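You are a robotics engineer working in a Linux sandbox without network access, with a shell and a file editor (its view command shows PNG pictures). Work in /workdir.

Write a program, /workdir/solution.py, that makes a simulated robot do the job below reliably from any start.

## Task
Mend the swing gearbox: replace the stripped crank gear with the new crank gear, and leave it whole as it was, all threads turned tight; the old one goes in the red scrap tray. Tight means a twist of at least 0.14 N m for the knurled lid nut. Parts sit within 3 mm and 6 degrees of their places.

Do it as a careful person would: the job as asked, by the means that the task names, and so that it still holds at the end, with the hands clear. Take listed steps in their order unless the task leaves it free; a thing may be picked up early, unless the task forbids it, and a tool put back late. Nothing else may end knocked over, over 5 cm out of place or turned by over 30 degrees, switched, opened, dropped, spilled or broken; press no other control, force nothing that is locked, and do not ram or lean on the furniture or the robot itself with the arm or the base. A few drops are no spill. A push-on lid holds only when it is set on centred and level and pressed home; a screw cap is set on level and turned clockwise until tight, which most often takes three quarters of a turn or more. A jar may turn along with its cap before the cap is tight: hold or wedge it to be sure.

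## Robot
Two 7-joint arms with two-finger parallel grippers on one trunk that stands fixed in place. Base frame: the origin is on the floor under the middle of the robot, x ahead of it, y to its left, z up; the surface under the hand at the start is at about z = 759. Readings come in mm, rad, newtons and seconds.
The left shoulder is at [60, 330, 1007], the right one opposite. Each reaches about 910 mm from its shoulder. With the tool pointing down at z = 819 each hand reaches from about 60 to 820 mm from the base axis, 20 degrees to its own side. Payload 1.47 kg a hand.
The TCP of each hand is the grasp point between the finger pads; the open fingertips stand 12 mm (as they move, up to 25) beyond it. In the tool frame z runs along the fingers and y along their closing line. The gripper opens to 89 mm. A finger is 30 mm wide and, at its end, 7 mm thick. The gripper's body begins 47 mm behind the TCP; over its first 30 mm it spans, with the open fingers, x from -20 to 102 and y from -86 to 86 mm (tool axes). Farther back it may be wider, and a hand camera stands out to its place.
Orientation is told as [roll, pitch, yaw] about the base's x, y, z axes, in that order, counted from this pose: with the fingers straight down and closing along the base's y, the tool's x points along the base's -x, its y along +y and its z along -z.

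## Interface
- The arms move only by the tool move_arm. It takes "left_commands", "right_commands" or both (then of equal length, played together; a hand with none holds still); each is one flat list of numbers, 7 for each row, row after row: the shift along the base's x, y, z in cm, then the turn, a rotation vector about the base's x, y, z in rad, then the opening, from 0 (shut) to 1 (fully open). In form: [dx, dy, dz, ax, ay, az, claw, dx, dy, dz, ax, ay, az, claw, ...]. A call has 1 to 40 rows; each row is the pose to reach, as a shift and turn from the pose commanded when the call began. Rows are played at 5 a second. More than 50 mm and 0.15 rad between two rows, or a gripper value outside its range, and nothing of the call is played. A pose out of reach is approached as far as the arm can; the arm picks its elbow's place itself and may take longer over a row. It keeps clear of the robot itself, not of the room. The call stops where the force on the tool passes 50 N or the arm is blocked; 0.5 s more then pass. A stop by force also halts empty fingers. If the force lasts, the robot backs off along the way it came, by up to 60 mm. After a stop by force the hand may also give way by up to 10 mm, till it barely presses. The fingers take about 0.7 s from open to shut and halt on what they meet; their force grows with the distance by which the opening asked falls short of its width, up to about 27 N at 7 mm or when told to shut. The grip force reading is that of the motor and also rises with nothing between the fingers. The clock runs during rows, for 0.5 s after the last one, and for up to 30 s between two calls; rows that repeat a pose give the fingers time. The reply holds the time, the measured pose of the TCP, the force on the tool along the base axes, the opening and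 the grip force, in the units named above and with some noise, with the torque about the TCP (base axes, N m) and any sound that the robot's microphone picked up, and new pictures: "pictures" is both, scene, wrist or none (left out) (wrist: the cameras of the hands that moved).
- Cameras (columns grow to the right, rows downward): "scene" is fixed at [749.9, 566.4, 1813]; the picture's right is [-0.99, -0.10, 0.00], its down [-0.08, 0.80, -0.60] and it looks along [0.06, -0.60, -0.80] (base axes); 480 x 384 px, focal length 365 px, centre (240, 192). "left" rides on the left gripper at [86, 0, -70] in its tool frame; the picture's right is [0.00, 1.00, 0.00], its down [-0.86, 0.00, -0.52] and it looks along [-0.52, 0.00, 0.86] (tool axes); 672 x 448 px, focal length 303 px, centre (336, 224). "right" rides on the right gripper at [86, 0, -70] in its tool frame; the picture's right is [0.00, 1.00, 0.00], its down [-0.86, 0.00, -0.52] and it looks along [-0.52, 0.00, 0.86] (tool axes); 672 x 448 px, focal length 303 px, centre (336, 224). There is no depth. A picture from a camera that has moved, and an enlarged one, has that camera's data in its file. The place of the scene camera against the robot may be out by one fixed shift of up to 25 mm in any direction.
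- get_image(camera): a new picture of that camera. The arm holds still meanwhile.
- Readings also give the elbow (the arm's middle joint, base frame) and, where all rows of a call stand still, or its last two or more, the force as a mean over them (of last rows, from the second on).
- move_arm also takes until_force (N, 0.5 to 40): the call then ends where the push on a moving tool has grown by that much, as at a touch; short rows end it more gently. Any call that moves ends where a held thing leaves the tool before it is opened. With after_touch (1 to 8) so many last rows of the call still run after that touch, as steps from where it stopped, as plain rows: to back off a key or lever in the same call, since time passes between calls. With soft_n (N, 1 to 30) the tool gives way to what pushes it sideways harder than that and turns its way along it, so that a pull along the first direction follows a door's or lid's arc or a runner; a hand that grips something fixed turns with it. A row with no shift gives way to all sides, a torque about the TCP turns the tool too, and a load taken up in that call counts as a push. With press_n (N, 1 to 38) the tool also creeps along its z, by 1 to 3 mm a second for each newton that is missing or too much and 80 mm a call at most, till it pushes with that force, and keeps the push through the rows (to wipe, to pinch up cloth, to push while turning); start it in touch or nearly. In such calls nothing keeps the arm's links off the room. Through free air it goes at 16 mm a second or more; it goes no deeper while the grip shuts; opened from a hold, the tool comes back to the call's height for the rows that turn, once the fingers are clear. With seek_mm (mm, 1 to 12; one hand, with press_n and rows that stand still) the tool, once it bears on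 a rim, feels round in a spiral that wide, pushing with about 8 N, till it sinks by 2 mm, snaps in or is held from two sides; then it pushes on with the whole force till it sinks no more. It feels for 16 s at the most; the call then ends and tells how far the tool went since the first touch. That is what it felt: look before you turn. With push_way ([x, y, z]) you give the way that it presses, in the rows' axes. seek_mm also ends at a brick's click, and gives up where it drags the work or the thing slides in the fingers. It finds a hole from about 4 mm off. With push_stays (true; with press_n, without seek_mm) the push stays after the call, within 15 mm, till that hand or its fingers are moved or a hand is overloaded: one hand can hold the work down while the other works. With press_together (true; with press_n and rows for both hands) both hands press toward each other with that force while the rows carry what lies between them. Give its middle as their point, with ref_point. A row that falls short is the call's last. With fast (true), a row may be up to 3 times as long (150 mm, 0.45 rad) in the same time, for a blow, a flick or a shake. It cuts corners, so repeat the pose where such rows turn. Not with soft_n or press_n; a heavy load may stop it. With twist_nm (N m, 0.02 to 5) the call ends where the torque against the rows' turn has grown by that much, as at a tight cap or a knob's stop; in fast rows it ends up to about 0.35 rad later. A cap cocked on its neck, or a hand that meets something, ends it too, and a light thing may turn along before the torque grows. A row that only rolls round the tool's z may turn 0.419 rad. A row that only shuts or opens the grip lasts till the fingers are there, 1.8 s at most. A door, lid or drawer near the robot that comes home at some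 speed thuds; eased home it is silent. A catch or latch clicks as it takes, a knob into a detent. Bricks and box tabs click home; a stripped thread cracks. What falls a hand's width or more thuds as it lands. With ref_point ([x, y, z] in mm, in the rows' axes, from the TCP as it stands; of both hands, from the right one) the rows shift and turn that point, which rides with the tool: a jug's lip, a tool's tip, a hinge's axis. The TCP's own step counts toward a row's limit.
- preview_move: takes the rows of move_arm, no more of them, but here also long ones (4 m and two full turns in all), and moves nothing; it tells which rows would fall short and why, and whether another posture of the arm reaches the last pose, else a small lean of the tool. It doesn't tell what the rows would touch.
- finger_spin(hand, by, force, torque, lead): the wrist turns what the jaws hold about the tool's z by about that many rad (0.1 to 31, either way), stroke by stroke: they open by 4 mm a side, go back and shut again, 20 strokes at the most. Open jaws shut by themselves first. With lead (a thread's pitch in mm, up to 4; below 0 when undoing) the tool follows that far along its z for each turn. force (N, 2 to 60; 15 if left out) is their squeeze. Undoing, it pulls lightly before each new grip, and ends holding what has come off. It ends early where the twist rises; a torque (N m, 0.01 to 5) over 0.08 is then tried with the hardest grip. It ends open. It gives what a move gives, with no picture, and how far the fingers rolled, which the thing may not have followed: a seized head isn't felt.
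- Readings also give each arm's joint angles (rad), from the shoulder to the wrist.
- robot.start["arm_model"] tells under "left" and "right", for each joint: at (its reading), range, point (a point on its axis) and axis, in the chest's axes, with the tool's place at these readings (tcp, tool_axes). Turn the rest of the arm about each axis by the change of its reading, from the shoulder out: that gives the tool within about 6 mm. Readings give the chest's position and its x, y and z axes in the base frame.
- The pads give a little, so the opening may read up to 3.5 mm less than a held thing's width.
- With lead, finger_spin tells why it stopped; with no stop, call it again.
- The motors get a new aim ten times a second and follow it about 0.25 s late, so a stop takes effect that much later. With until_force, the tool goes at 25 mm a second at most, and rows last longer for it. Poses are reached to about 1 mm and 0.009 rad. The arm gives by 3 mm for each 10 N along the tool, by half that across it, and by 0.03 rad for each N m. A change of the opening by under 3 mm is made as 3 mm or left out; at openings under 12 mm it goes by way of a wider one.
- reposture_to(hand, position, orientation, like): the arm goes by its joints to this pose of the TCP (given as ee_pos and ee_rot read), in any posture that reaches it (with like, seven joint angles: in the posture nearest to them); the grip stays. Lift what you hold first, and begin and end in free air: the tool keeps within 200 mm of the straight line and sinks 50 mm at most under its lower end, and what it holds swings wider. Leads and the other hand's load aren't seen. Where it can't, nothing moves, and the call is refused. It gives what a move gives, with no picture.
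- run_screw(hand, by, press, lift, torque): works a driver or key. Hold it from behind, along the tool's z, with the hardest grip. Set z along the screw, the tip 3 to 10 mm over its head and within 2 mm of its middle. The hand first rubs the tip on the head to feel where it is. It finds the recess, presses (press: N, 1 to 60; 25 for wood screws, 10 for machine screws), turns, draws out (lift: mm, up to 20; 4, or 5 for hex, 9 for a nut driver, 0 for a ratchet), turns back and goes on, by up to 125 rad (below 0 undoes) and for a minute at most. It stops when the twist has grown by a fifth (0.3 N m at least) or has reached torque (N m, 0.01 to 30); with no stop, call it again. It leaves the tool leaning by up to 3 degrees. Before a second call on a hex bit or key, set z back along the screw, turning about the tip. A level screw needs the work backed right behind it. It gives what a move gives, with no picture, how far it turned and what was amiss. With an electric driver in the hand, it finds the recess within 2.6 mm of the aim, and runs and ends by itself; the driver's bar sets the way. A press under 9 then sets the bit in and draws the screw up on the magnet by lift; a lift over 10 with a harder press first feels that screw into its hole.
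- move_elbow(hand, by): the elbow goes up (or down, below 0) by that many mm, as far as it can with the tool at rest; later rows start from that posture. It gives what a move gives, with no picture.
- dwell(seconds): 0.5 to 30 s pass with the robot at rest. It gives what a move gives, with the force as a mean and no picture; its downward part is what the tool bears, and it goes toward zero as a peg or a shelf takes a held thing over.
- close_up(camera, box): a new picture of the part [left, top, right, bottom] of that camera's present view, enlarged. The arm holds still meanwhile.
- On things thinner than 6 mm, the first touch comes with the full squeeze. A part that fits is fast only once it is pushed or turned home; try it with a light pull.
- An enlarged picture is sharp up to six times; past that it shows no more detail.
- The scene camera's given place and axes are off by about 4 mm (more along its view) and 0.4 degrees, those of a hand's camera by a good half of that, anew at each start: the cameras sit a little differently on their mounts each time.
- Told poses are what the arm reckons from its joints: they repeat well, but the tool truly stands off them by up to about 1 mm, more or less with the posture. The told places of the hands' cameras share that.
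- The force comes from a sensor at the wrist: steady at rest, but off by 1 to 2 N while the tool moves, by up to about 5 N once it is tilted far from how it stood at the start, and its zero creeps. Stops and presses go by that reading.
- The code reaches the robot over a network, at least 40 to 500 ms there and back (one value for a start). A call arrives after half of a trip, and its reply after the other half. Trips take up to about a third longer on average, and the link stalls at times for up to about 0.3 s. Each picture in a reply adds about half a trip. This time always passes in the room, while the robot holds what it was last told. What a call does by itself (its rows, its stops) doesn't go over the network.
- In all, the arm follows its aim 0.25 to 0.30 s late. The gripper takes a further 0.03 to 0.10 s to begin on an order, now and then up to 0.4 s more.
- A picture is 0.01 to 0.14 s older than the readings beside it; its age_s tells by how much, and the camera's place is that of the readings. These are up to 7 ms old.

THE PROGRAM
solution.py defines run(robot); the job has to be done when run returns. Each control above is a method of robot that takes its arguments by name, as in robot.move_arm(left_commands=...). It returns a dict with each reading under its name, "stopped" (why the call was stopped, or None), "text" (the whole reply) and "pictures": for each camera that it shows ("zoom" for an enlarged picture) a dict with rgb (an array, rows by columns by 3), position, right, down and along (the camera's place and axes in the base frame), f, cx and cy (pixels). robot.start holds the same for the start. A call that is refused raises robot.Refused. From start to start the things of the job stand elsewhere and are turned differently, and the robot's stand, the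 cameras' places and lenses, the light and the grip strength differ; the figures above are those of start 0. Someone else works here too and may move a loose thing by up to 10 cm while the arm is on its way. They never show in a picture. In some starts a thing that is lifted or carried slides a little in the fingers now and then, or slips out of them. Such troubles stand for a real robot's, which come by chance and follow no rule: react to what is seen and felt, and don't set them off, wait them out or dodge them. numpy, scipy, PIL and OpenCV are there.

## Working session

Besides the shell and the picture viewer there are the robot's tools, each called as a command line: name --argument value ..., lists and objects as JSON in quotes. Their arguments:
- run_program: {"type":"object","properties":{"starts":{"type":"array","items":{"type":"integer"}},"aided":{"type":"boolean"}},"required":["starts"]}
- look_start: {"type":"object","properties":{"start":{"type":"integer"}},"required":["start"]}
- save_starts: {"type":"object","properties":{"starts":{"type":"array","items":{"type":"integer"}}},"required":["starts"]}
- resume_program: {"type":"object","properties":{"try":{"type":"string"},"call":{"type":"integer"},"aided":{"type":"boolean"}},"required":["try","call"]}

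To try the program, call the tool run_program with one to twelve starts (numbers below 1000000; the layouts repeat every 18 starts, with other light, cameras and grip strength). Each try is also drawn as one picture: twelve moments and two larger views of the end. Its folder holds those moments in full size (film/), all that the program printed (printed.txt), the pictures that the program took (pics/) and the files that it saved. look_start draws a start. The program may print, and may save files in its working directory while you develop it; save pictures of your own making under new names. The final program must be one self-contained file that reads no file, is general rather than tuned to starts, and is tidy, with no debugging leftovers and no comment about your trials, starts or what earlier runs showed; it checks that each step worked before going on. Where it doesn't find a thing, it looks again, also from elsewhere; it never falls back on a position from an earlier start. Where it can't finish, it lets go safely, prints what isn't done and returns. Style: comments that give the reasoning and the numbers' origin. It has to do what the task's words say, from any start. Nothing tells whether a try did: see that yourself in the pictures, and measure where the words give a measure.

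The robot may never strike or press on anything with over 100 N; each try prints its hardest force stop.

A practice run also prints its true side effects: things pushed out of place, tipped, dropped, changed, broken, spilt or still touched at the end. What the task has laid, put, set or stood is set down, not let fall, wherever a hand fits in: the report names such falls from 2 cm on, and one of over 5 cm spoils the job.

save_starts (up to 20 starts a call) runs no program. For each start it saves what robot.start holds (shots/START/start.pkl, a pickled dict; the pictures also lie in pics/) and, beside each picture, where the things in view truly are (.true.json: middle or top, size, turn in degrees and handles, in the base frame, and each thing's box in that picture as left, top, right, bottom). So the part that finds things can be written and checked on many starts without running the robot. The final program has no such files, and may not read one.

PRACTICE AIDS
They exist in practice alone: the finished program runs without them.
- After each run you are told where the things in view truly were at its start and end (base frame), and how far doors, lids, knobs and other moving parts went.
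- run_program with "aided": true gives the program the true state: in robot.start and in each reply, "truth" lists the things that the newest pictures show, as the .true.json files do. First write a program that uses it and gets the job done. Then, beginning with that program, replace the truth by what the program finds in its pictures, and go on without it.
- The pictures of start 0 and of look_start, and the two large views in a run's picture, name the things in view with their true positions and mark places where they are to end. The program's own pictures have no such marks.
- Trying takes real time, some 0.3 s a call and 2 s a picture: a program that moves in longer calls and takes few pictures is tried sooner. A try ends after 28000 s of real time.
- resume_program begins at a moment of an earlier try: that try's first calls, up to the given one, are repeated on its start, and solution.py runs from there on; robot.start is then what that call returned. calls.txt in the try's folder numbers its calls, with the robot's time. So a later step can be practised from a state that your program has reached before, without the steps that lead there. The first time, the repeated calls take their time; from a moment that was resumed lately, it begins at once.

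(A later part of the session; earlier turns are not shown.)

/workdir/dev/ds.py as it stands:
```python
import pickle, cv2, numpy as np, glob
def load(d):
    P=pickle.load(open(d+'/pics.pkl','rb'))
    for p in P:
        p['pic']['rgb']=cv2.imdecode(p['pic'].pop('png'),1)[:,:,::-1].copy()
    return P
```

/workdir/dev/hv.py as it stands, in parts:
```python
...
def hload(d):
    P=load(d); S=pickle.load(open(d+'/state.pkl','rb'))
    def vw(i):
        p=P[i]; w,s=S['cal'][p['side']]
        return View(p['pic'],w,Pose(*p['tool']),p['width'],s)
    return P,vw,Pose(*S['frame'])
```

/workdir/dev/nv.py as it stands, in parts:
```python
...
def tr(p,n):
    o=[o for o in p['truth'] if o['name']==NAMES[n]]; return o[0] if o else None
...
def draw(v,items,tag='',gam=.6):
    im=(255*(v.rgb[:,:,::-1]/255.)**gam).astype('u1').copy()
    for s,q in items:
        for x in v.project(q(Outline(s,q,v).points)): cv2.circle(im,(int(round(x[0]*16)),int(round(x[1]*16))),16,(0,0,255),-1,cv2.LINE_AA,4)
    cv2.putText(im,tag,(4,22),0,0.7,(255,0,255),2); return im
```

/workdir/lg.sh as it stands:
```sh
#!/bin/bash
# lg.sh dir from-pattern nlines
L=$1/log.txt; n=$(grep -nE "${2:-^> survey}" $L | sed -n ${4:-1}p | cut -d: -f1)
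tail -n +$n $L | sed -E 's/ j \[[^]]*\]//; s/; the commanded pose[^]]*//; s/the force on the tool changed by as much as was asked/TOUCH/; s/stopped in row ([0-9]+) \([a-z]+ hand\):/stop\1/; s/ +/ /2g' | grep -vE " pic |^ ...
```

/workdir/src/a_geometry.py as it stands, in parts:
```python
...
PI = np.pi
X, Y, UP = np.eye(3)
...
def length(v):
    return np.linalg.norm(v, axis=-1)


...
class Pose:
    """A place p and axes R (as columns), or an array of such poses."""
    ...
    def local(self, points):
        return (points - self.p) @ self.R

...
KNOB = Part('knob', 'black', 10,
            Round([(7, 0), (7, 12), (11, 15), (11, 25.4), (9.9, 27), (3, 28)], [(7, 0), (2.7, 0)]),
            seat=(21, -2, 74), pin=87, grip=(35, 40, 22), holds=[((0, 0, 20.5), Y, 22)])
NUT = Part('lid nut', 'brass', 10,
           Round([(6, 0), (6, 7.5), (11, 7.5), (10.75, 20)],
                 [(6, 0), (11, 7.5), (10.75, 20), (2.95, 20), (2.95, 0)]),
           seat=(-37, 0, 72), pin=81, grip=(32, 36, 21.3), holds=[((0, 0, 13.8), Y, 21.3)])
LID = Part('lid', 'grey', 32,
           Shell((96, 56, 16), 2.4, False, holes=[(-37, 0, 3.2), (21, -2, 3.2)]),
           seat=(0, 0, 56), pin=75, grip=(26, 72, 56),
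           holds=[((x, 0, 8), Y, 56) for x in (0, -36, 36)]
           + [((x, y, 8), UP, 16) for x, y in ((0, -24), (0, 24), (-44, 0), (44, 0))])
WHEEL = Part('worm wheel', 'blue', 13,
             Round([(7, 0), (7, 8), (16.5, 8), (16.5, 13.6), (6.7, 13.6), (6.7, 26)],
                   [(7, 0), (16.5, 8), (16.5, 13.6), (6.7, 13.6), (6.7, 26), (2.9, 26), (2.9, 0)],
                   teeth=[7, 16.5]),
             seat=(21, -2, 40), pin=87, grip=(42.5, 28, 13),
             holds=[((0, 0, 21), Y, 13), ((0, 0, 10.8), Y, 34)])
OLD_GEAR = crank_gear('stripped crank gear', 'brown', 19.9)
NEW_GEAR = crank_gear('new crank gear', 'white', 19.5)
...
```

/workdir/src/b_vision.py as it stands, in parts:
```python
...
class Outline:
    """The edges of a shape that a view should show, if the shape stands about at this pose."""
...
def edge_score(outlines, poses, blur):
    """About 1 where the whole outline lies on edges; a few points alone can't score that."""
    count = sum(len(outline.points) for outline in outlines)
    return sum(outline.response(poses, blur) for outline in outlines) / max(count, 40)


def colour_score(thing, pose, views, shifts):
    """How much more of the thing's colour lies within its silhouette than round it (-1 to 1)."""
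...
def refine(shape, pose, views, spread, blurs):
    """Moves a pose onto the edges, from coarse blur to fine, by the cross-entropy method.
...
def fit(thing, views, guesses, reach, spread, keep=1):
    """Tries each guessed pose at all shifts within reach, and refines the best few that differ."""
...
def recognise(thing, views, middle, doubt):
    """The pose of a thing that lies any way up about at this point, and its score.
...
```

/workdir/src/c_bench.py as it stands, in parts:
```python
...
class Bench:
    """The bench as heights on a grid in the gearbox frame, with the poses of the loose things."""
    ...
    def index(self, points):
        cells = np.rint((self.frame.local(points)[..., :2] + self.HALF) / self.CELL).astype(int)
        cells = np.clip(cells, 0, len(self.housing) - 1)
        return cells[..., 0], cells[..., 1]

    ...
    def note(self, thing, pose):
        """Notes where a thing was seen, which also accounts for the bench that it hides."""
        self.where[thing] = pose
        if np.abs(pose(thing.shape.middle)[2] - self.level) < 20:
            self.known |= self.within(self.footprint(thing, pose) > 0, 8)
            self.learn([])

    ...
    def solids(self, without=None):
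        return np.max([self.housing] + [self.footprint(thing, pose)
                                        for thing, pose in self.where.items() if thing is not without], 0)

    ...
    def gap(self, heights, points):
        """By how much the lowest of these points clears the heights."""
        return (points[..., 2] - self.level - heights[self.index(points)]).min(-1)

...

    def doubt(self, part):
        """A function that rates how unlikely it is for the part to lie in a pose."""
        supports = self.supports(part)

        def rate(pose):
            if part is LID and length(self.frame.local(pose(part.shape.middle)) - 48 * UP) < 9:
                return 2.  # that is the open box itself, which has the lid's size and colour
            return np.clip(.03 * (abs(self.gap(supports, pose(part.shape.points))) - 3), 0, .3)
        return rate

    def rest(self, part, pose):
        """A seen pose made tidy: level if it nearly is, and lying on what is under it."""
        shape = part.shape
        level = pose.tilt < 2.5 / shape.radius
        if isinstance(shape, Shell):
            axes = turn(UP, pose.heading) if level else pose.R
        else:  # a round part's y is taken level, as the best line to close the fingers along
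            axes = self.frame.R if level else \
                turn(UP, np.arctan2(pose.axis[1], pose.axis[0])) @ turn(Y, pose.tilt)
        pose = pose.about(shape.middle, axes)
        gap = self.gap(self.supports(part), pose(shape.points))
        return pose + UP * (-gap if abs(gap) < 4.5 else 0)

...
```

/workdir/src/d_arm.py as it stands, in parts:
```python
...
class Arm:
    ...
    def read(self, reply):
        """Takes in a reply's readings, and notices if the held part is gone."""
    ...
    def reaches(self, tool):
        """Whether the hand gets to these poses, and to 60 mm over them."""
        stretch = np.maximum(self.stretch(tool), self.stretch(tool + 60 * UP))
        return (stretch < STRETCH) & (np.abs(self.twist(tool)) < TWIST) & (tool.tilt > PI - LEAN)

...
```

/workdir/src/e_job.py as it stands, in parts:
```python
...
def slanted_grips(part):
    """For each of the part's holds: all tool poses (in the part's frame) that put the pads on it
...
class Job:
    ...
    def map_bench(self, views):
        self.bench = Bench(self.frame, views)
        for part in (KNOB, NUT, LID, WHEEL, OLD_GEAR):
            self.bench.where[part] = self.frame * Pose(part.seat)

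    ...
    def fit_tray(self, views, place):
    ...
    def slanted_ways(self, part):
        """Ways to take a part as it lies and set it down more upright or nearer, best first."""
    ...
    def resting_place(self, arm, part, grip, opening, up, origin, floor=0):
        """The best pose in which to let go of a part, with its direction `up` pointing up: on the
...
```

View /workdir/runs/036_start1/film.png

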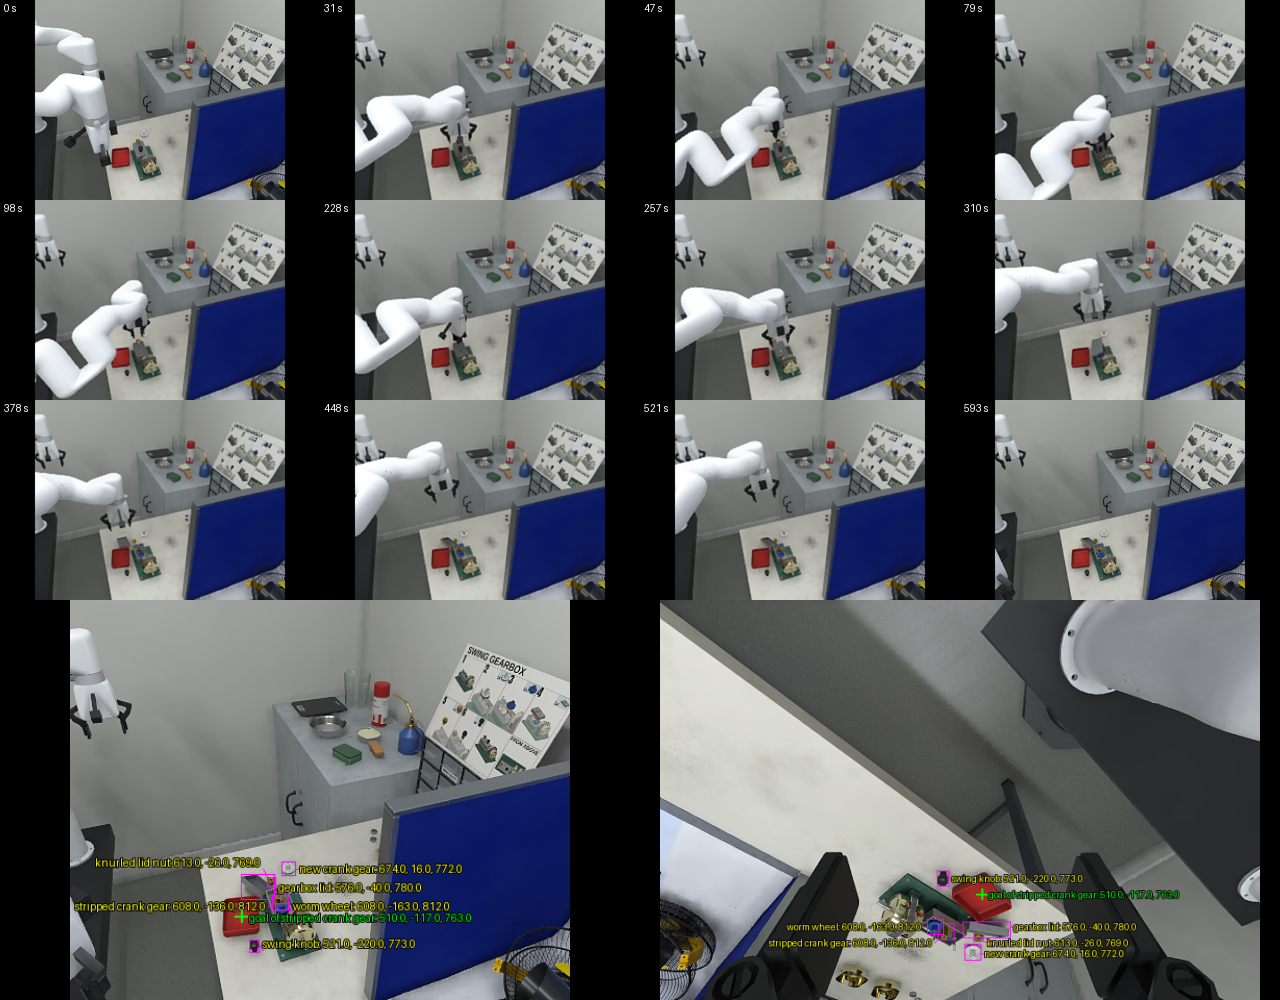

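View /workdir/runs/036_start2/film.png

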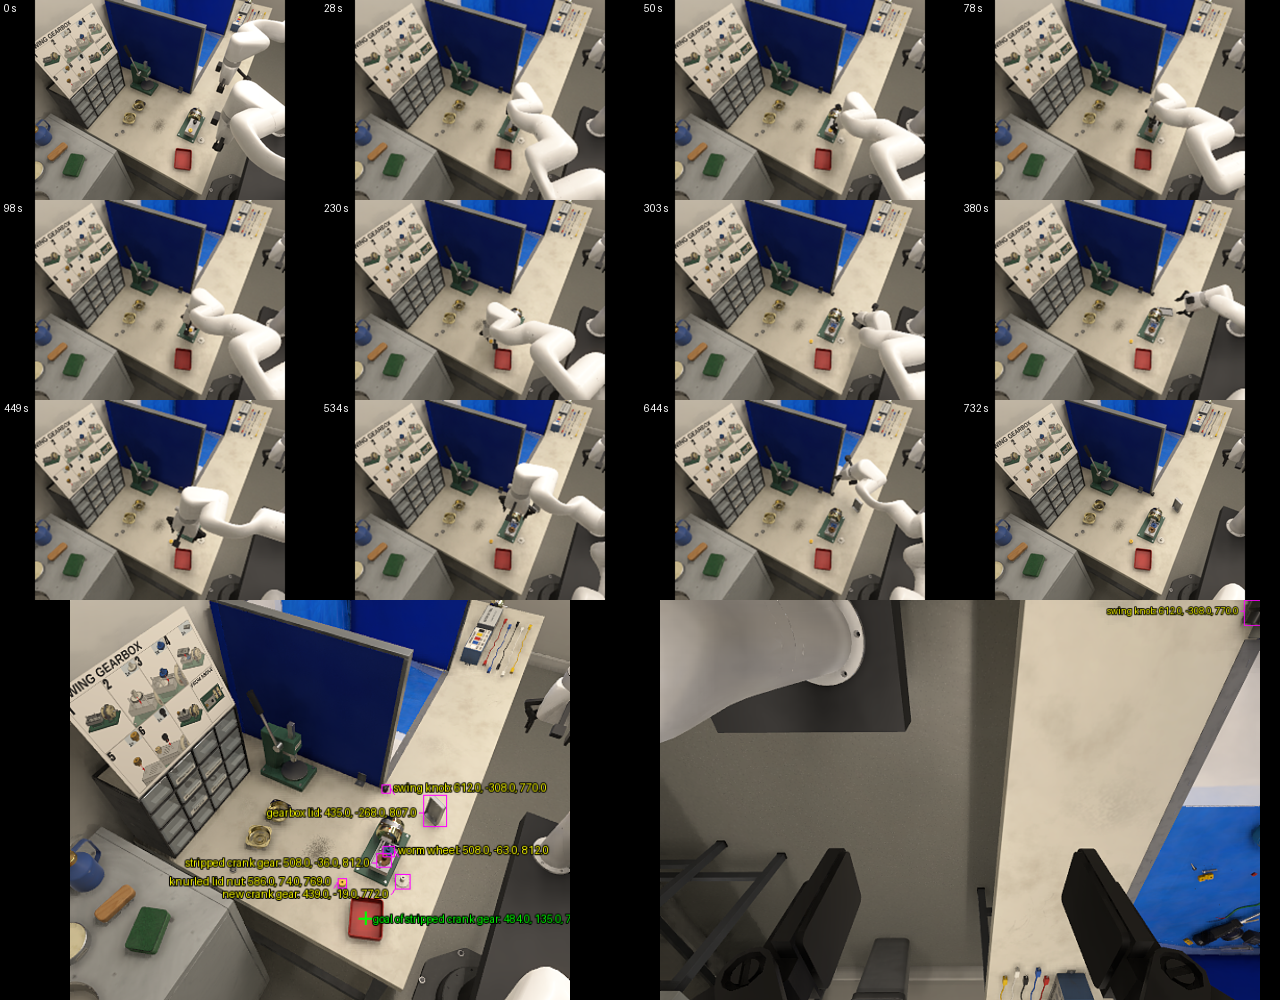

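```bash
cd /workdir && cat dev/hv.py dev/nv.py | head -80; grep -nE "pic |recognise|FORCED" runs/036_start1/log.txt | sed -n 12,50p | cut -c1-150; ./lg.sh runs/036_start2 "^> take_off lid" 230 | grep -vE "^ *#[0-9]+ t" | head -70
```

```text
exec(open('dev/nv.py').read())
def hload(d):
    P=load(d); S=pickle.load(open(d+'/state.pkl','rb'))
    def vw(i):
        p=P[i]; w,s=S['cal'][p['side']]
        return View(p['pic'],w,Pose(*p['tool']),p['width'],s)
    return P,vw,Pose(*S['frame'])
import sys,glob,time,json,pickle; sys.path.insert(0,'dev')
from ds import load; from mont import mont
import os
for f in sorted(glob.glob('src/[a-z]_*.py')): exec(compile(open(f).read(),f,'exec'))
np.set_printoptions(suppress=True,precision=2,linewidth=200)
PARTS=dict(knob=KNOB,nut=NUT,lid=LID,wheel=WHEEL,old=OLD_GEAR,new=NEW_GEAR,tray=TRAY)
NAMES=dict(knob='swing knob',nut='knurled lid nut',lid='gearbox lid',wheel='worm wheel',old='stripped crank gear',new='new crank gear',tray='red scrap tray')
def tool_of(pos,rot): return Pose(pos,Rotation.from_euler('xyz',rot).as_matrix()@DOWN)
def tool(p): return tool_of(p['pos'],p['rot'])
def tr(p,n):
    o=[o for o in p['truth'] if o['name']==NAMES[n]]; return o[0] if o else None
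def truth(p,n):
    o=tr(p,n)
    return o and Pose(np.array(o['centre'])-PARTS[n].shape.middle,turn(UP,np.radians(o['yaw'])))
RUNS=sorted(glob.glob('runs/02[34]_*'))
def setup(d):
    P=load(d); C=[p for p in P if p['tag']=='survey']
    shift=camera_shift([p['pic'] for p in C],tool(C[0])); white=bench_colour(C[0]['pic']['rgb'])
    return P,(lambda p:View(p['pic'],white,tool(p),p['width'],shift)),shift
def draw(v,items,tag='',gam=.6):
    im=(255*(v.rgb[:,:,::-1]/255.)**gam).astype('u1').copy()
    for s,q in items:
        for x in v.project(q(Outline(s,q,v).points)): cv2.circle(im,(int(round(x[0]*16)),int(round(x[1]*16))),16,(0,0,255),-1,cv2.LINE_AA,4)
    cv2.putText(im,tag,(4,22),0,0.7,(255,0,255),2); return im
77:   #37 pic 10
109:   #55 pic 11
125:   FORCED DROP lid [-22.64  -8.79 124.41]
133:  #67 pic 12
135:  #69 pic 13
137:  #71 pic 14
139:  #73 pic 15
141:  #75 pic 16
143:  #77 pic 17
144:  recognise lid [ 592.18 -144.2   814.2 ] 1.28 <[ 595.8 -126.4  837. ] yaw 74 lean 21> ERR [ 0.47 -0.23 -3.53]
154:    #80 pic 18
174:   #94 pic 19
176:   #96 pic 20
178:   #98 pic 21
180:   #100 pic 22
182:   #102 pic 23
184:   #104 pic 24
185:   recognise lid [544.18  -0.2  766.2 ] 1.53 <[544.5 -23.2 786.2] yaw -89 lean 14> ERR [ 0.16 -0.12 -2.56]
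195:    #107 pic 25
209:   FORCED DROP lid [-129.14  -67.93   89.36]
217:  #120 pic 26
219:  #122 pic 27
221:  #124 pic 28
223:  #126 pic 29
225:  #128 pic 30
227:  #130 pic 31
228:  recognise lid [576.18 -24.2  774.2 ] 1.17 <[579.5 -39.4 784.7] yaw -66 lean 29> ERR [ 0.06 -1.24 -2.28]
237:  #132 pic 32
239:  #134 pic 33
241:  #136 pic 34
243:  #138 pic 35
245:  #140 pic 36
247:  #142 pic 37
248:  recognise lid [576.18 -24.2  766.2 ] 1.16 <[579.5 -39.3 784.6] yaw -66 lean 29> ERR [ 0.01 -1.19 -2.41]
257:  #144 pic 38
259:  #146 pic 39
261:  #148 pic 40
263:  #150 pic 41
265:  #152 pic 42
> take_off lid nut 
 > plain_way lid nut 
 < plain_way <[ 0. 0. 32.] yaw 0 lean 0> 0.0s 
 > take lid nut <[ 0. 0. 32.] yaw 0 lean 0> 36 21.30 
   judge inspect lid nut 1.43 <[509.2 -5.7 830.3] hd -90 tilt 0.0> ERR [-0.81 -0.65 -0.7 ]
 > set_aside 
  > resting_place left lid nut <[-1.1 -1. 31.9] yaw 34 lean 0> 36 [0. 0. 1.] <[508.7 -3.9 877.3] yaw -56 lean 0> 
  < resting_place <[586.1 73.4 758.3] hd -90 tilt 0.0> 0.1s 
  > set_down <[586.1 73.4 758.3] hd -90 tilt 0.0> 
   > let_go lid nut <[586.1 73.4 758.3] hd -90 tilt 0.0> 
 > plain_way lid nut 
 < plain_way <[ 0. 0. 32.] yaw 15 lean 0> 0.0s 
> take_off lid 
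 > plain_way lid 
 < plain_way <[ 0. 0. 26.] yaw 0 lean 0> 0.0s 
 > take lid <[ 0. 0. 26.] yaw 0 lean 0> 72 56 
   judge inspect lid 1.74 <[508.8 -42.2 814.3] hd -90 tilt 0.0> ERR [-1.19 -0.19 -0.7 ]
 > set_aside 
  > resting_place left lid <[ 0.1 -0. 25.9] yaw -0 lean 0> 72 [0. 0. 1.] <[508.9 -42.4 865.8] yaw -90 lean 0> 
  < resting_place <[ 407.4 -191.4 758.3] hd -90 tilt 0.0> 0.1s 
  > set_down <[ 407.4 -191.4 758.3] hd -90 tilt 0.0> 
   FORCED DROP lid [ 91.43 -61.64 129.04]
  ! set_down Setback('dropped')
 ! set_aside Setback('dropped')
! take_off Setback('dropped')
> take_off lid 
 > find lid 
  recognise lid [ 354.66 -106.96 766.3 ] 1.47 <[ 347.6 -114. 775.4] yaw 49 lean 1> ERR [-2.25 1.01 0.39]
 < find None 14.1s 
 > plain_way lid 
 > shift lid 
  > resting_place left lid <[ -0. -0. -10.4] hd 180 tilt 22.5> 72 [-0.97 0. -0.26] <[ 347.5 -114. 785.5] yaw -131 lean 22> 
  < resting_place <[ 400.6 -171.3 808.8] hd -150 tilt 105.0> 0.1s 
  #78 preview left hand would fall short: row 8, 9, 10, 11, 12, 13, 14, 15, 16, 17, 18, 19, 20, 21 (row 8: joint 7 at its end (1 is at the shoulder); short by 2.0 m
  > resting_place left lid <[ 0. 0. -10.4] hd 0 tilt 22.5> 72 [ 0.97 0. -0.26] <[ 347.5 -114. 785.5] yaw 49 lean 23> 
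  < resting_place <[ 405.2 -160. 808.8] hd -75 tilt 105.0> 0.1s 
  #79 preview every row is in reach
  > take lid <[ 0. 0. -10.4] hd 0 tilt 22.5> 72 56 
    judge inspect lid 1.64 <[ 347.6 -113.2 774.9] yaw 49 lean 0> ERR [-2.37 1.81 -0.07]
  > set_down <[ 405.2 -160. 808.8] hd -75 tilt 105.0> 
   > let_go lid None 
 > plain_way lid 
  > find lid 
   recognise lid [ 418.66 -202.96 766.3 ] 1.46 <[ 419.7 -210.1 774.2] yaw 106 lean 1> ERR [-1.17 0.97 -0.81]
  < find None 14.5s 
 < plain_way None 14.5s 
 > shift lid 
  > resting_place left lid <[-36. 0. -10.4] hd 0 tilt 22.5> 68 [-0.97 0. -0.26] <[ 409.7 -175.6 785.8] yaw 106 lean 22> 
  < resting_place <[ 424. -217.4 808.8] hd -165 tilt 105.0> 0.1s 
  #107 preview every row is in reach
  > take lid <[-36. 0. -10.4] hd 0 tilt 22.5> 68 56 
    judge inspect lid 1.85 <[ 418.3 -211.3 773.9] yaw 106 lean 2> ERR [-2.75 -0.03 -1.05]
  > set_down <[ 424. -217.4 808.8] hd -165 tilt 105.0> 
   FORCED DROP lid [166.27 -90.25 124.09]
  ! set_down Setback('dropped')
 ! shift Setback('dropped')
! take_off Setback('dropped')
> take_off lid 
 > find lid 
  recognise lid [ 482.66 -210.96 766.3 ] 1.18 <[ 486.2 -211.1 778.5] yaw 22 lean 6> ERR [-1.73 0.68 -0.44]
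 < find None 14.1s 
 > plain_way lid 
 > shift lid 
  > resting_place left lid <[36. 0. -9.] hd 0 tilt 0.0> 72 [ 0.87 0. -0.5 ] <[ 452.9 -225.7 785.9] yaw 22 lean 6> 
  < resting_place <[ 447.1 -245.3 807.9] yaw 60 lean 60> 0.1s 
  #132 preview every row is in reach
  > take lid <[36. 0. -9.] hd 0 tilt 0.0> 72 56 
    judge inspect lid 1.74 <[ 486.2 -210.7 779.9] yaw 22 lean 6> ERR [-1.76 1.1 0.93]
  > set_down <[ 447.1 -245.3 807.9] yaw 60 lean 60> 
   > let_go lid None 
```

```bash
cd /workdir && cat dev/mont.py; cat > /tmp/a.py <<'E'
exec(open('dev/hv.py').read())
P,vw,F=hload('runs/036_start1')
ims=[draw(vw(i),[],str(i)) for i in (15,16,17,22,23,24)]
cv2.imwrite('/tmp/m.png',np.vstack([np.hstack(ims[:3]),np.hstack(ims[3:])]))
print(ims[0].shape)
E
python /tmp/a.py
```

```text
import sys, cv2, numpy as np
def mont(files, out, cols=3, scale=1.0, label=True):
    ims=[cv2.imread(f) if isinstance(f,str) else f for f in files]
    h=max(i.shape[0] for i in ims); w=max(i.shape[1] for i in ims)
    rows=(len(ims)+cols-1)//cols
    M=np.zeros((rows*h,cols*w,3),np.uint8)
    for k,i in enumerate(ims):
        i=i.copy()
        if label and isinstance(files[k],str): cv2.putText(i,files[k][-34:],(4,16),0,0.5,(0,255,255),1)
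        M[(k//cols)*h:(k//cols)*h+i.shape[0],(k%cols)*w:(k%cols)*w+i.shape[1]]=i
    if scale!=1: M=cv2.resize(M,None,fx=scale,fy=scale,interpolation=cv2.INTER_AREA if scale<1 else cv2.INTER_CUBIC)
    cv2.imwrite(out,M)
if __name__=='__main__':
    mont(sys.argv[4:],sys.argv[1],int(sys.argv[2]),float(sys.argv[3]))
(448, 672, 3)
```

View /tmp/m.png

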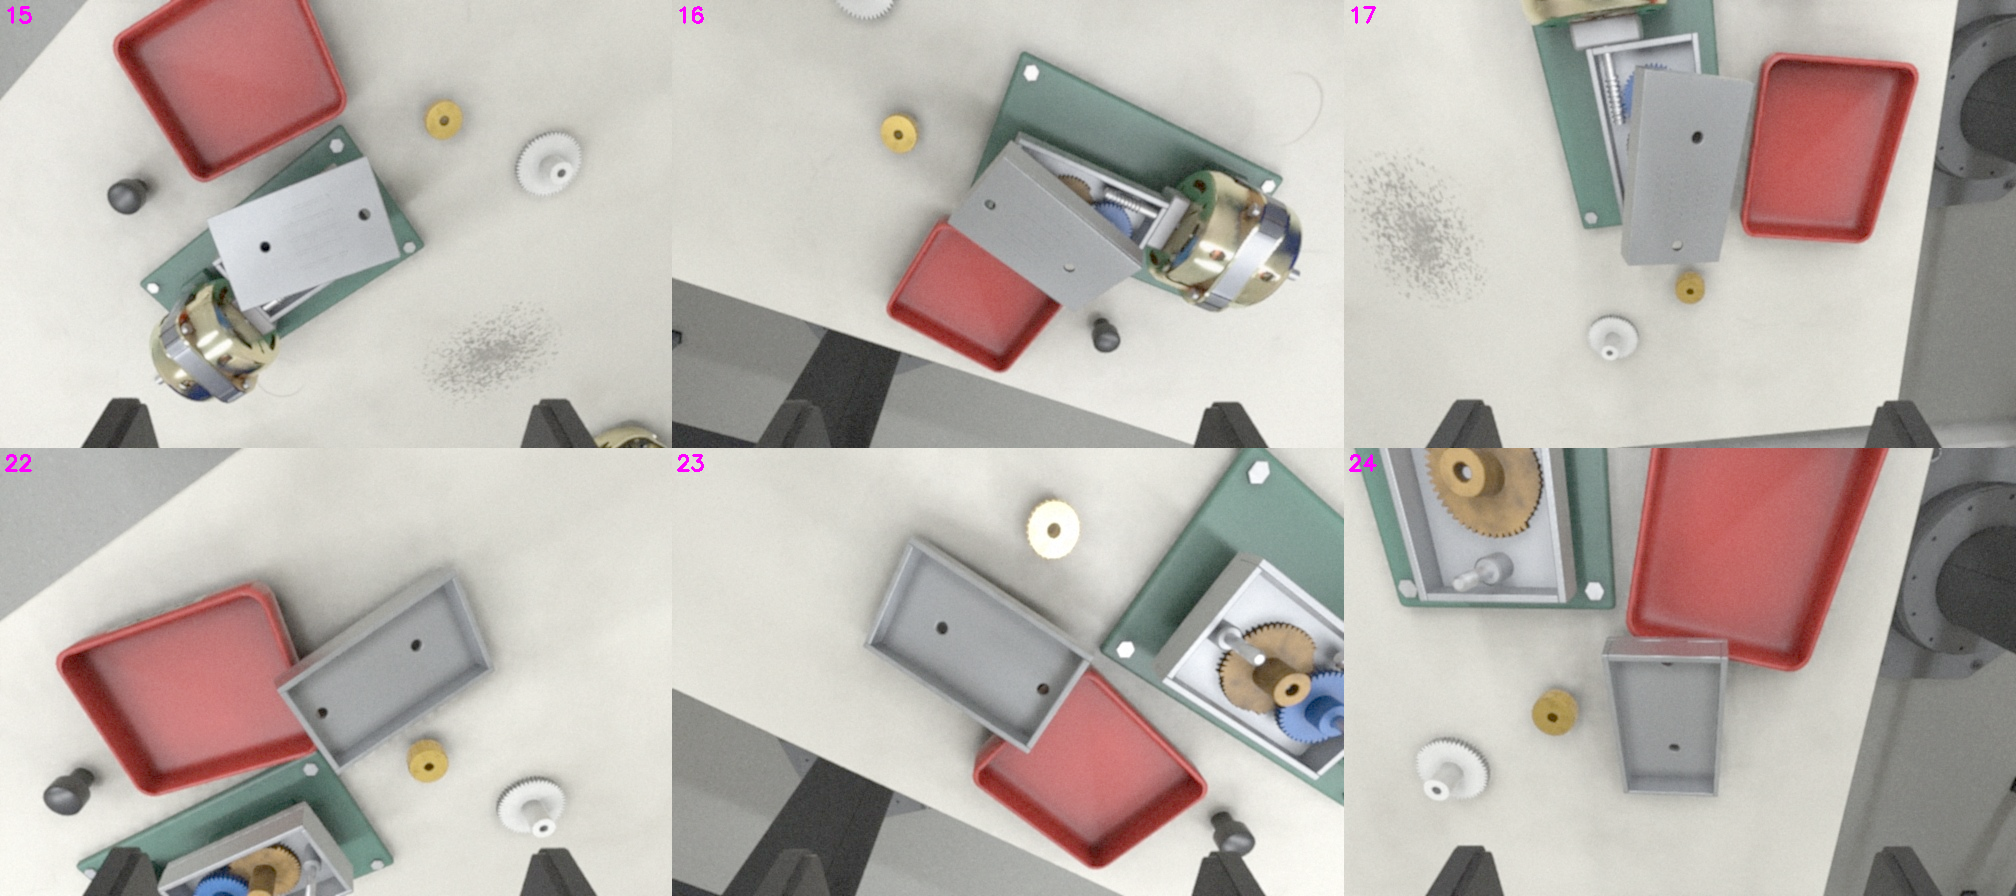

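```bash
cd /workdir && cat > /tmp/a.py <<'E'
exec(open('dev/hv.py').read())
P,vw,F=hload('runs/036_start1')
def parts(pose,views):
    o=[Outline(LID.shape,pose,v) for v in views]
    return float(edge_score(o,pose[None],.25)[0]), float(colour_score(LID,pose,views,np.zeros((1,3)))[0])
for idx,mid in (((15,16,17),[592.18,-144.2,814.2]),((22,23,24),[544.18,-0.2,766.2])):
    views=[vw(i) for i in idx]
    b=Bench(F,[vw(i) for i in (0,1,2)])
    for p in (WHEEL,OLD_GEAR): b.where[p]=F*Pose(p.seat)
    d=b.doubt(LID)
    best,s=recognise(LID,views,np.array(mid),d)
    print(best.p,np.degrees(best.tilt),s,tr(P[idx[0]],'lid')['centre'])
    sh=LID.shape
    reach, spread = [3.01 * sh.grain] * 3, [1.5 * sh.grain] * 3 + [.3, .3, .3]
    ims=[]
    for tw in [Pose([0,0,0])]+sh.twins:
        q=fit(LID,views,[best*tw],reach,spread)[0]
        q2=refine(sh,best*tw,views,[3,3,3,.1,.1,.1],(1,.5,.25))
        print(' ',q(sh.middle),round(np.degrees(q.tilt)),np.round(parts(q,views),2),round(d(q),2),'|',q2(sh.middle),round(np.degrees(q2.tilt)),np.round(parts(q2,views),2),round(d(q2),2))
        if idx[0]==15: ims.append([draw(v,[(sh,q)]) for v in views])
    if ims: cv2.imwrite('/tmp/m.png',cv2.resize(np.vstack([np.hstack(r) for r in ims[:3]]),None,fx=.8,fy=.8))
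E
python /tmp/a.py
```

```text
[ 595.77 -126.37  837.  ] 159.4380953726863 1.3008730646880342 [598.0, -127.0, 833.0]
  [ 598.45 -127.22  829.51] 159 [0.71 0.59] 0.0 | [ 598.45 -127.23  829.5 ] 159 [0.71 0.59] 0.0
  [ 598.47 -127.28  829.53] 21 [0.91 0.59] 0.3 | [ 598.46 -127.28  829.52] 21 [0.91 0.59] 0.3
  [ 598.54 -127.13  829.46] 21 [0.67 0.59] 0.3 | [ 598.54 -127.12  829.45] 21 [0.67 0.59] 0.3
  [ 598.54 -127.11  829.61] 159 [0.67 0.59] 0.0 | [ 598.55 -127.11  829.63] 159 [0.67 0.59] 0.0
[544.43 -23.23 786.38] 165.77626119067523 1.5212478690873203 [544.0, -25.0, 781.0]
  [544.12 -25.   778.69] 166 [0.87 0.65] 0.0 | [544.14 -25.14 778.44] 166 [0.88 0.64] 0.0
  [544.64 -26.17 774.86] 19 [0.6  0.61] 0.18 | [546.3  -25.6  776.72] 16 [0.57 0.6 ] 0.04
  [544.65 -26.32 775.05] 20 [0.59 0.61] 0.18 | [543.64 -26.51 776.72] 18 [0.58 0.63] 0.07
  [544.64 -26.19 775.04] 161 [0.56 0.62] 0.18 | [543.48 -25.62 778.02] 161 [0.55 0.64] 0.08
```

View /tmp/m.png

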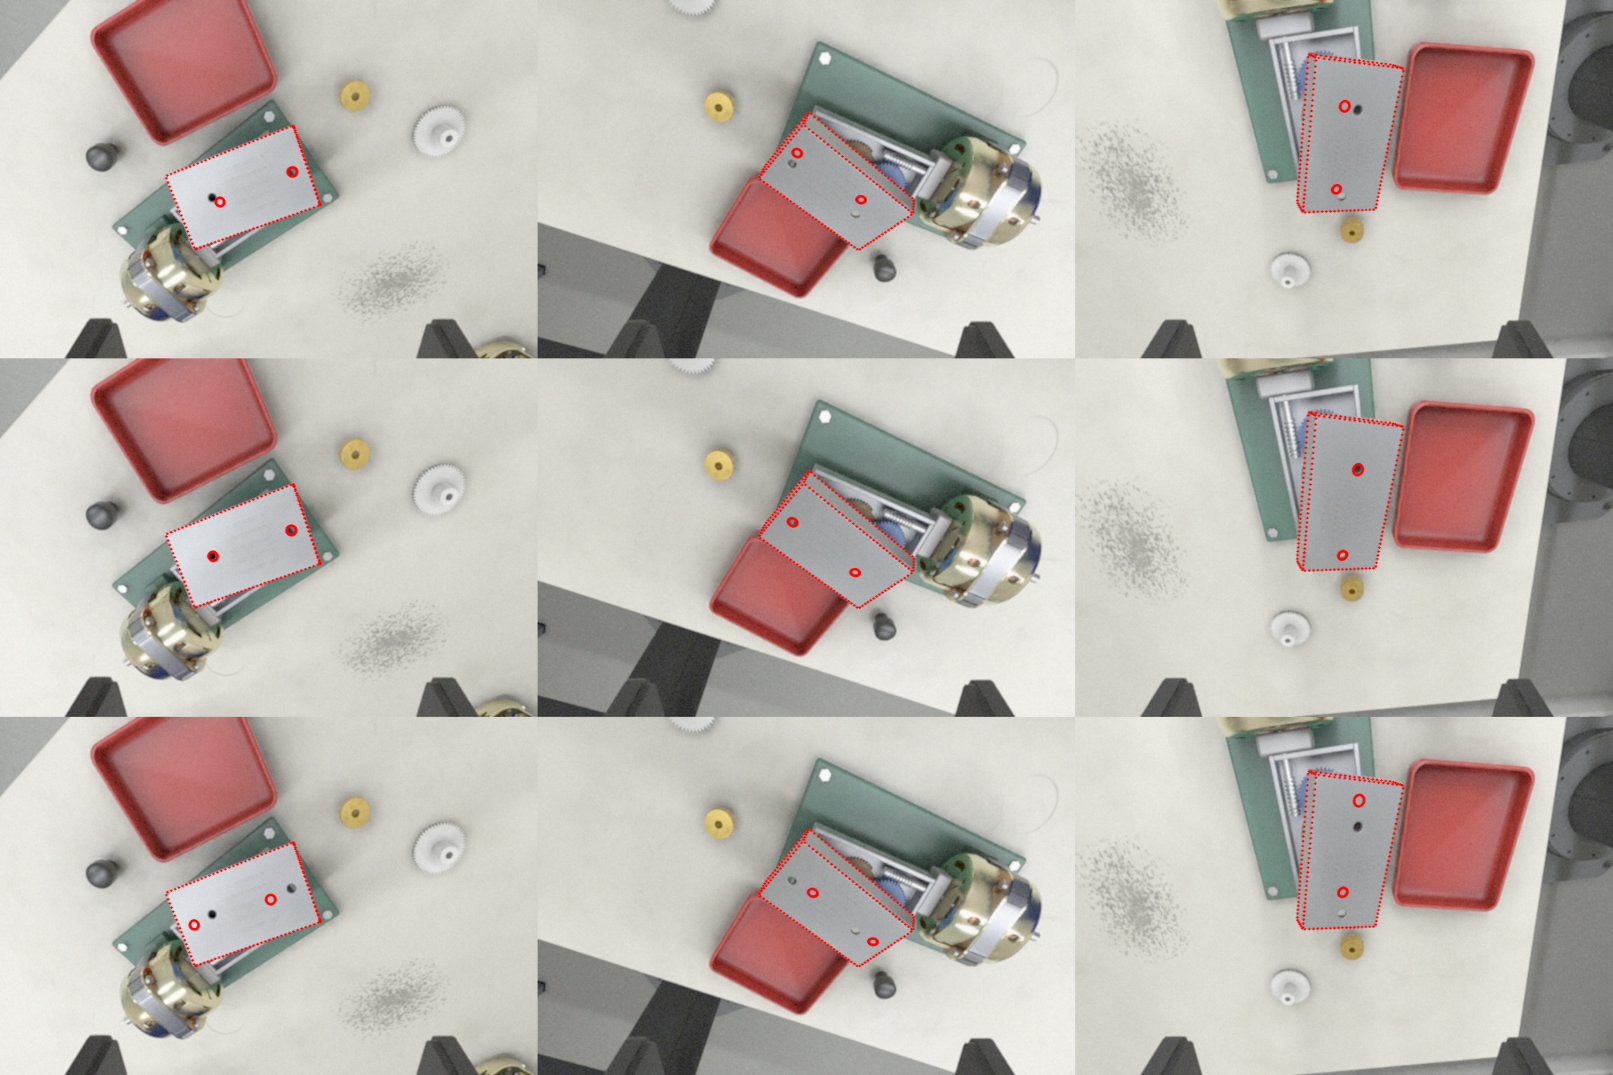

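```bash
cd /workdir && ls shots | tr '\n' ' '; python - <<'E'
s=open('src/c_bench.py').read()
old=s[s.index("    def doubt(self, part):"):s.index("    def rest(self, part, pose):")]
new='''    def doubt(self, part):
        """A function that rates how unlikely it is for the part to lie in a pose: in mid-air, or
        sunk into something."""
        supports, props = self.supports(part), ndimage.grey_dilation(self.solids(part), 3)

        def rate(pose):
            if part is LID and length(self.frame.local(pose(part.shape.middle)) - 48 * UP) < 9:
                return 2.  # that is the open box itself, which has the lid's size and colour
            points = pose(part.shape.points)
            amiss = max(self.gap(props, points), -self.gap(supports, points))
            return np.clip(.03 * (amiss - 3), 0, .3)
        return rate

'''
open('src/c_bench.py','w').write(s.replace(old,new))
E
cat > dev/oj.py <<'E'
exec(open('dev/hv.py').read())
class Fake:
    class Refused(Exception): pass
    def __init__(s,start): s.start=pickle.load(open(f'shots/{start}/start.pkl','rb'))
    def preview_move(s,**k): return {'text':''}
def ojob(d,main):
    P,vw,F=hload(d); st=int(d.split('start')[-1])%18
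    j=Job(Fake(st)); j.frame=F; j.main=j.arm=j.arms[main=='right']
    j.map_bench([vw(i) for i in range(3)])
    j.fit_tray([vw(i) for i in range(3)],np.array(tr(P[0],'tray')['centre']))
    return j,P,vw,F
def put(j,part,xy,R=None):
    j.bench.note(part,Pose([*xy,j.bench.level],j.frame.R if R is None else R))
E
cat > /tmp/a.py <<'E'
exec(open('dev/oj.py').read())
j,P,vw,F=ojob('runs/036_start1','right')
put(j,KNOB,(521,-220)); put(j,NUT,(613,-26)); put(j,NEW_GEAR,(674,16))
views=[vw(i) for i in (29,30,31)]
p,s=recognise(LID,views,np.array([576.18,-24.2,774.2]),j.bench.doubt(LID))
j.bench.note(LID,j.bench.rest(LID,p))
t=time.time(); W=j.slanted_ways(LID); print(len(W),time.time()-t)
for arm,g,o,w,up in W[:12]:
    tool=j.bench.where[LID]*g
    print(arm.side,g.p,o,up,round(np.degrees(PI-tool.tilt)),j.resting_place(arm,LID,g,o,up,tool) is not None)
for a in j.arms: print([ (a.reaches(j.bench.where[LID]*g).sum(),len(g.p)) for g,w,c in slanted_grips(LID)])
cv2.imwrite('/tmp/m.png',np.hstack([draw(v,[(LID.shape,p)]) for v in views]))
E
python /tmp/a.py
```

```text
0 1 10 11 12 13 14 15 16 17 2 3 4 5 6 7 8 9 0 1.1650335788726807
[(np.int64(86), 708), (np.int64(31), 570), (np.int64(113), 570), (np.int64(99), 432), (np.int64(6), 432), (np.int64(66), 510), (np.int64(87), 510)]
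[(np.int64(80), 708), (np.int64(66), 570), (np.int64(8), 570), (np.int64(144), 432), (np.int64(6), 432), (np.int64(120), 510), (np.int64(102), 510)]
```

View /tmp/m.png

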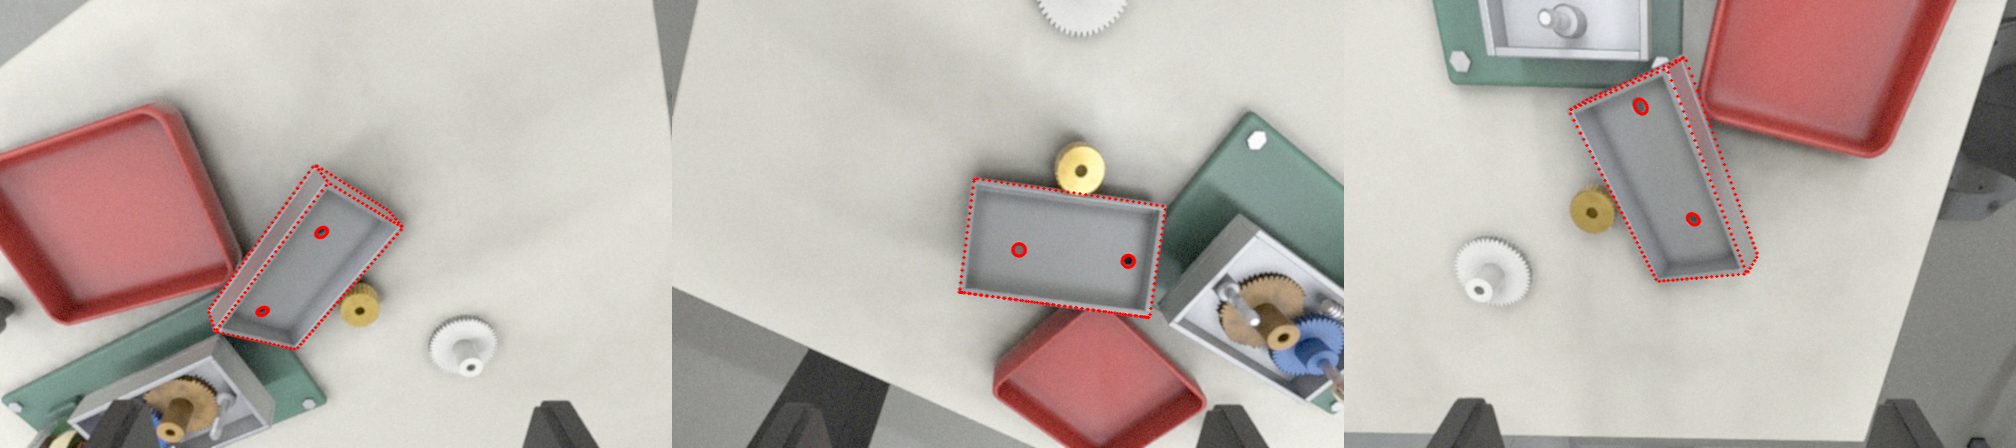

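```bash
cd /workdir && grep -nE "pic |recognise|FORCED|shift|find " runs/036_start2/log.txt | awk '/pic/{p=p" "$NF; next}{if(p)print "   pics"p; p=""; print}' | tail -32 | cut -c1-150
```

```text
234: > shift lid 
   pics 32
258:  > find lid 
   pics 33 34 35 36 37 38
272:   recognise lid [ 626.66 -378.96  846.3 ] 0.49 <[ 608.6 -384.5  831.1] hd -90 tilt 83.1> ERR [ 181.53 -116.49   25.1 ]
   pics 39 40 41
279:   recognise lid [514.66 -10.96 806.3 ] 0.41 <[510.8 -36.4 789.5] hd 91 tilt 20.7> ERR [ 75.46 228.83  -9.98]
   pics 42 43 44
286:   recognise lid [ 618.66 -362.96  862.3 ] 0.86 <[ 628.8 -367.7  809.3] hd -27 tilt 98.5> ERR [185.86 -99.67   1.08]
287:  < find None 39.6s 
289: > shift lid 
290: ! shift Setback('there is no way to take hold of the lid')
293: > find lid 
   pics 45 46 47 48 49 50
306:  recognise lid [ 626.66 -378.96  846.3 ] 0.45 <[ 604.6 -364.2  861.9] hd -18 tilt 82.5> ERR [177.5  -96.17  55.98]
   pics 51 52 53
313:  recognise lid [ 618.66 -362.96  862.3 ] 0.74 <[ 613.  -367.8  807.4] hd -25 tilt 81.6> ERR [185.95 -99.83   1.57]
   pics 54 55 56
320:  recognise lid [514.66 -10.96 806.3 ] 0.36 <[504.3  -7.7 803.2] yaw 97 lean 60> ERR [ 68.71 253.38  -7.79]
321: < find None 37.4s 
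323: > shift lid 
324: ! shift Setback('there is no way to take hold of the lid')
327: > find lid 
   pics 57 58 59 60 61 62
340:  recognise lid [514.66 -10.96 806.3 ] 0.36 <[516.7 -34.7 789.2] hd -109 tilt 96.5> ERR [ 89.64 233.35 -18.75]
   pics 63 64 65
347:  recognise lid [ 626.66 -386.96  838.3 ] 0.49 <[ 608.5 -385.1  831.3] hd -90 tilt 83.0> ERR [ 181.44 -117.08   25.25]
   pics 66 67 68
354:  recognise lid [ 522.66 -138.96  838.3 ] 0.37 <[ 519.9 -122.7  804.2] hd 154 tilt 93.2> ERR [ 84.81 137.35  -3.27]
   pics 69 70 71 72 73 74 75 76 77
373:  recognise lid [ 522.66 -138.96  830.3 ] 0.35 <[ 522.4 -140.9  813.5] hd 2 tilt 89.6> ERR [ 87.43 135.06   6.54]
374: ! find Stuck('the lid is nowhere to be seen')
```

```bash
cd /workdir && cat > /tmp/a.py <<'E'
exec(open('dev/hv.py').read())
P,vw,F=hload('runs/036_start2')
ims=[draw(vw(i),[],str(i)) for i in (33,34,35,42,43,44,69,70,74)]
cv2.imwrite('/tmp/m.png',cv2.resize(np.vstack([np.hstack(ims[k:k+3]) for k in (0,3,6)]),None,fx=.75,fy=.75,interpolation=cv2.INTER_AREA))
E
python /tmp/a.py
```

```text
(no output)
```

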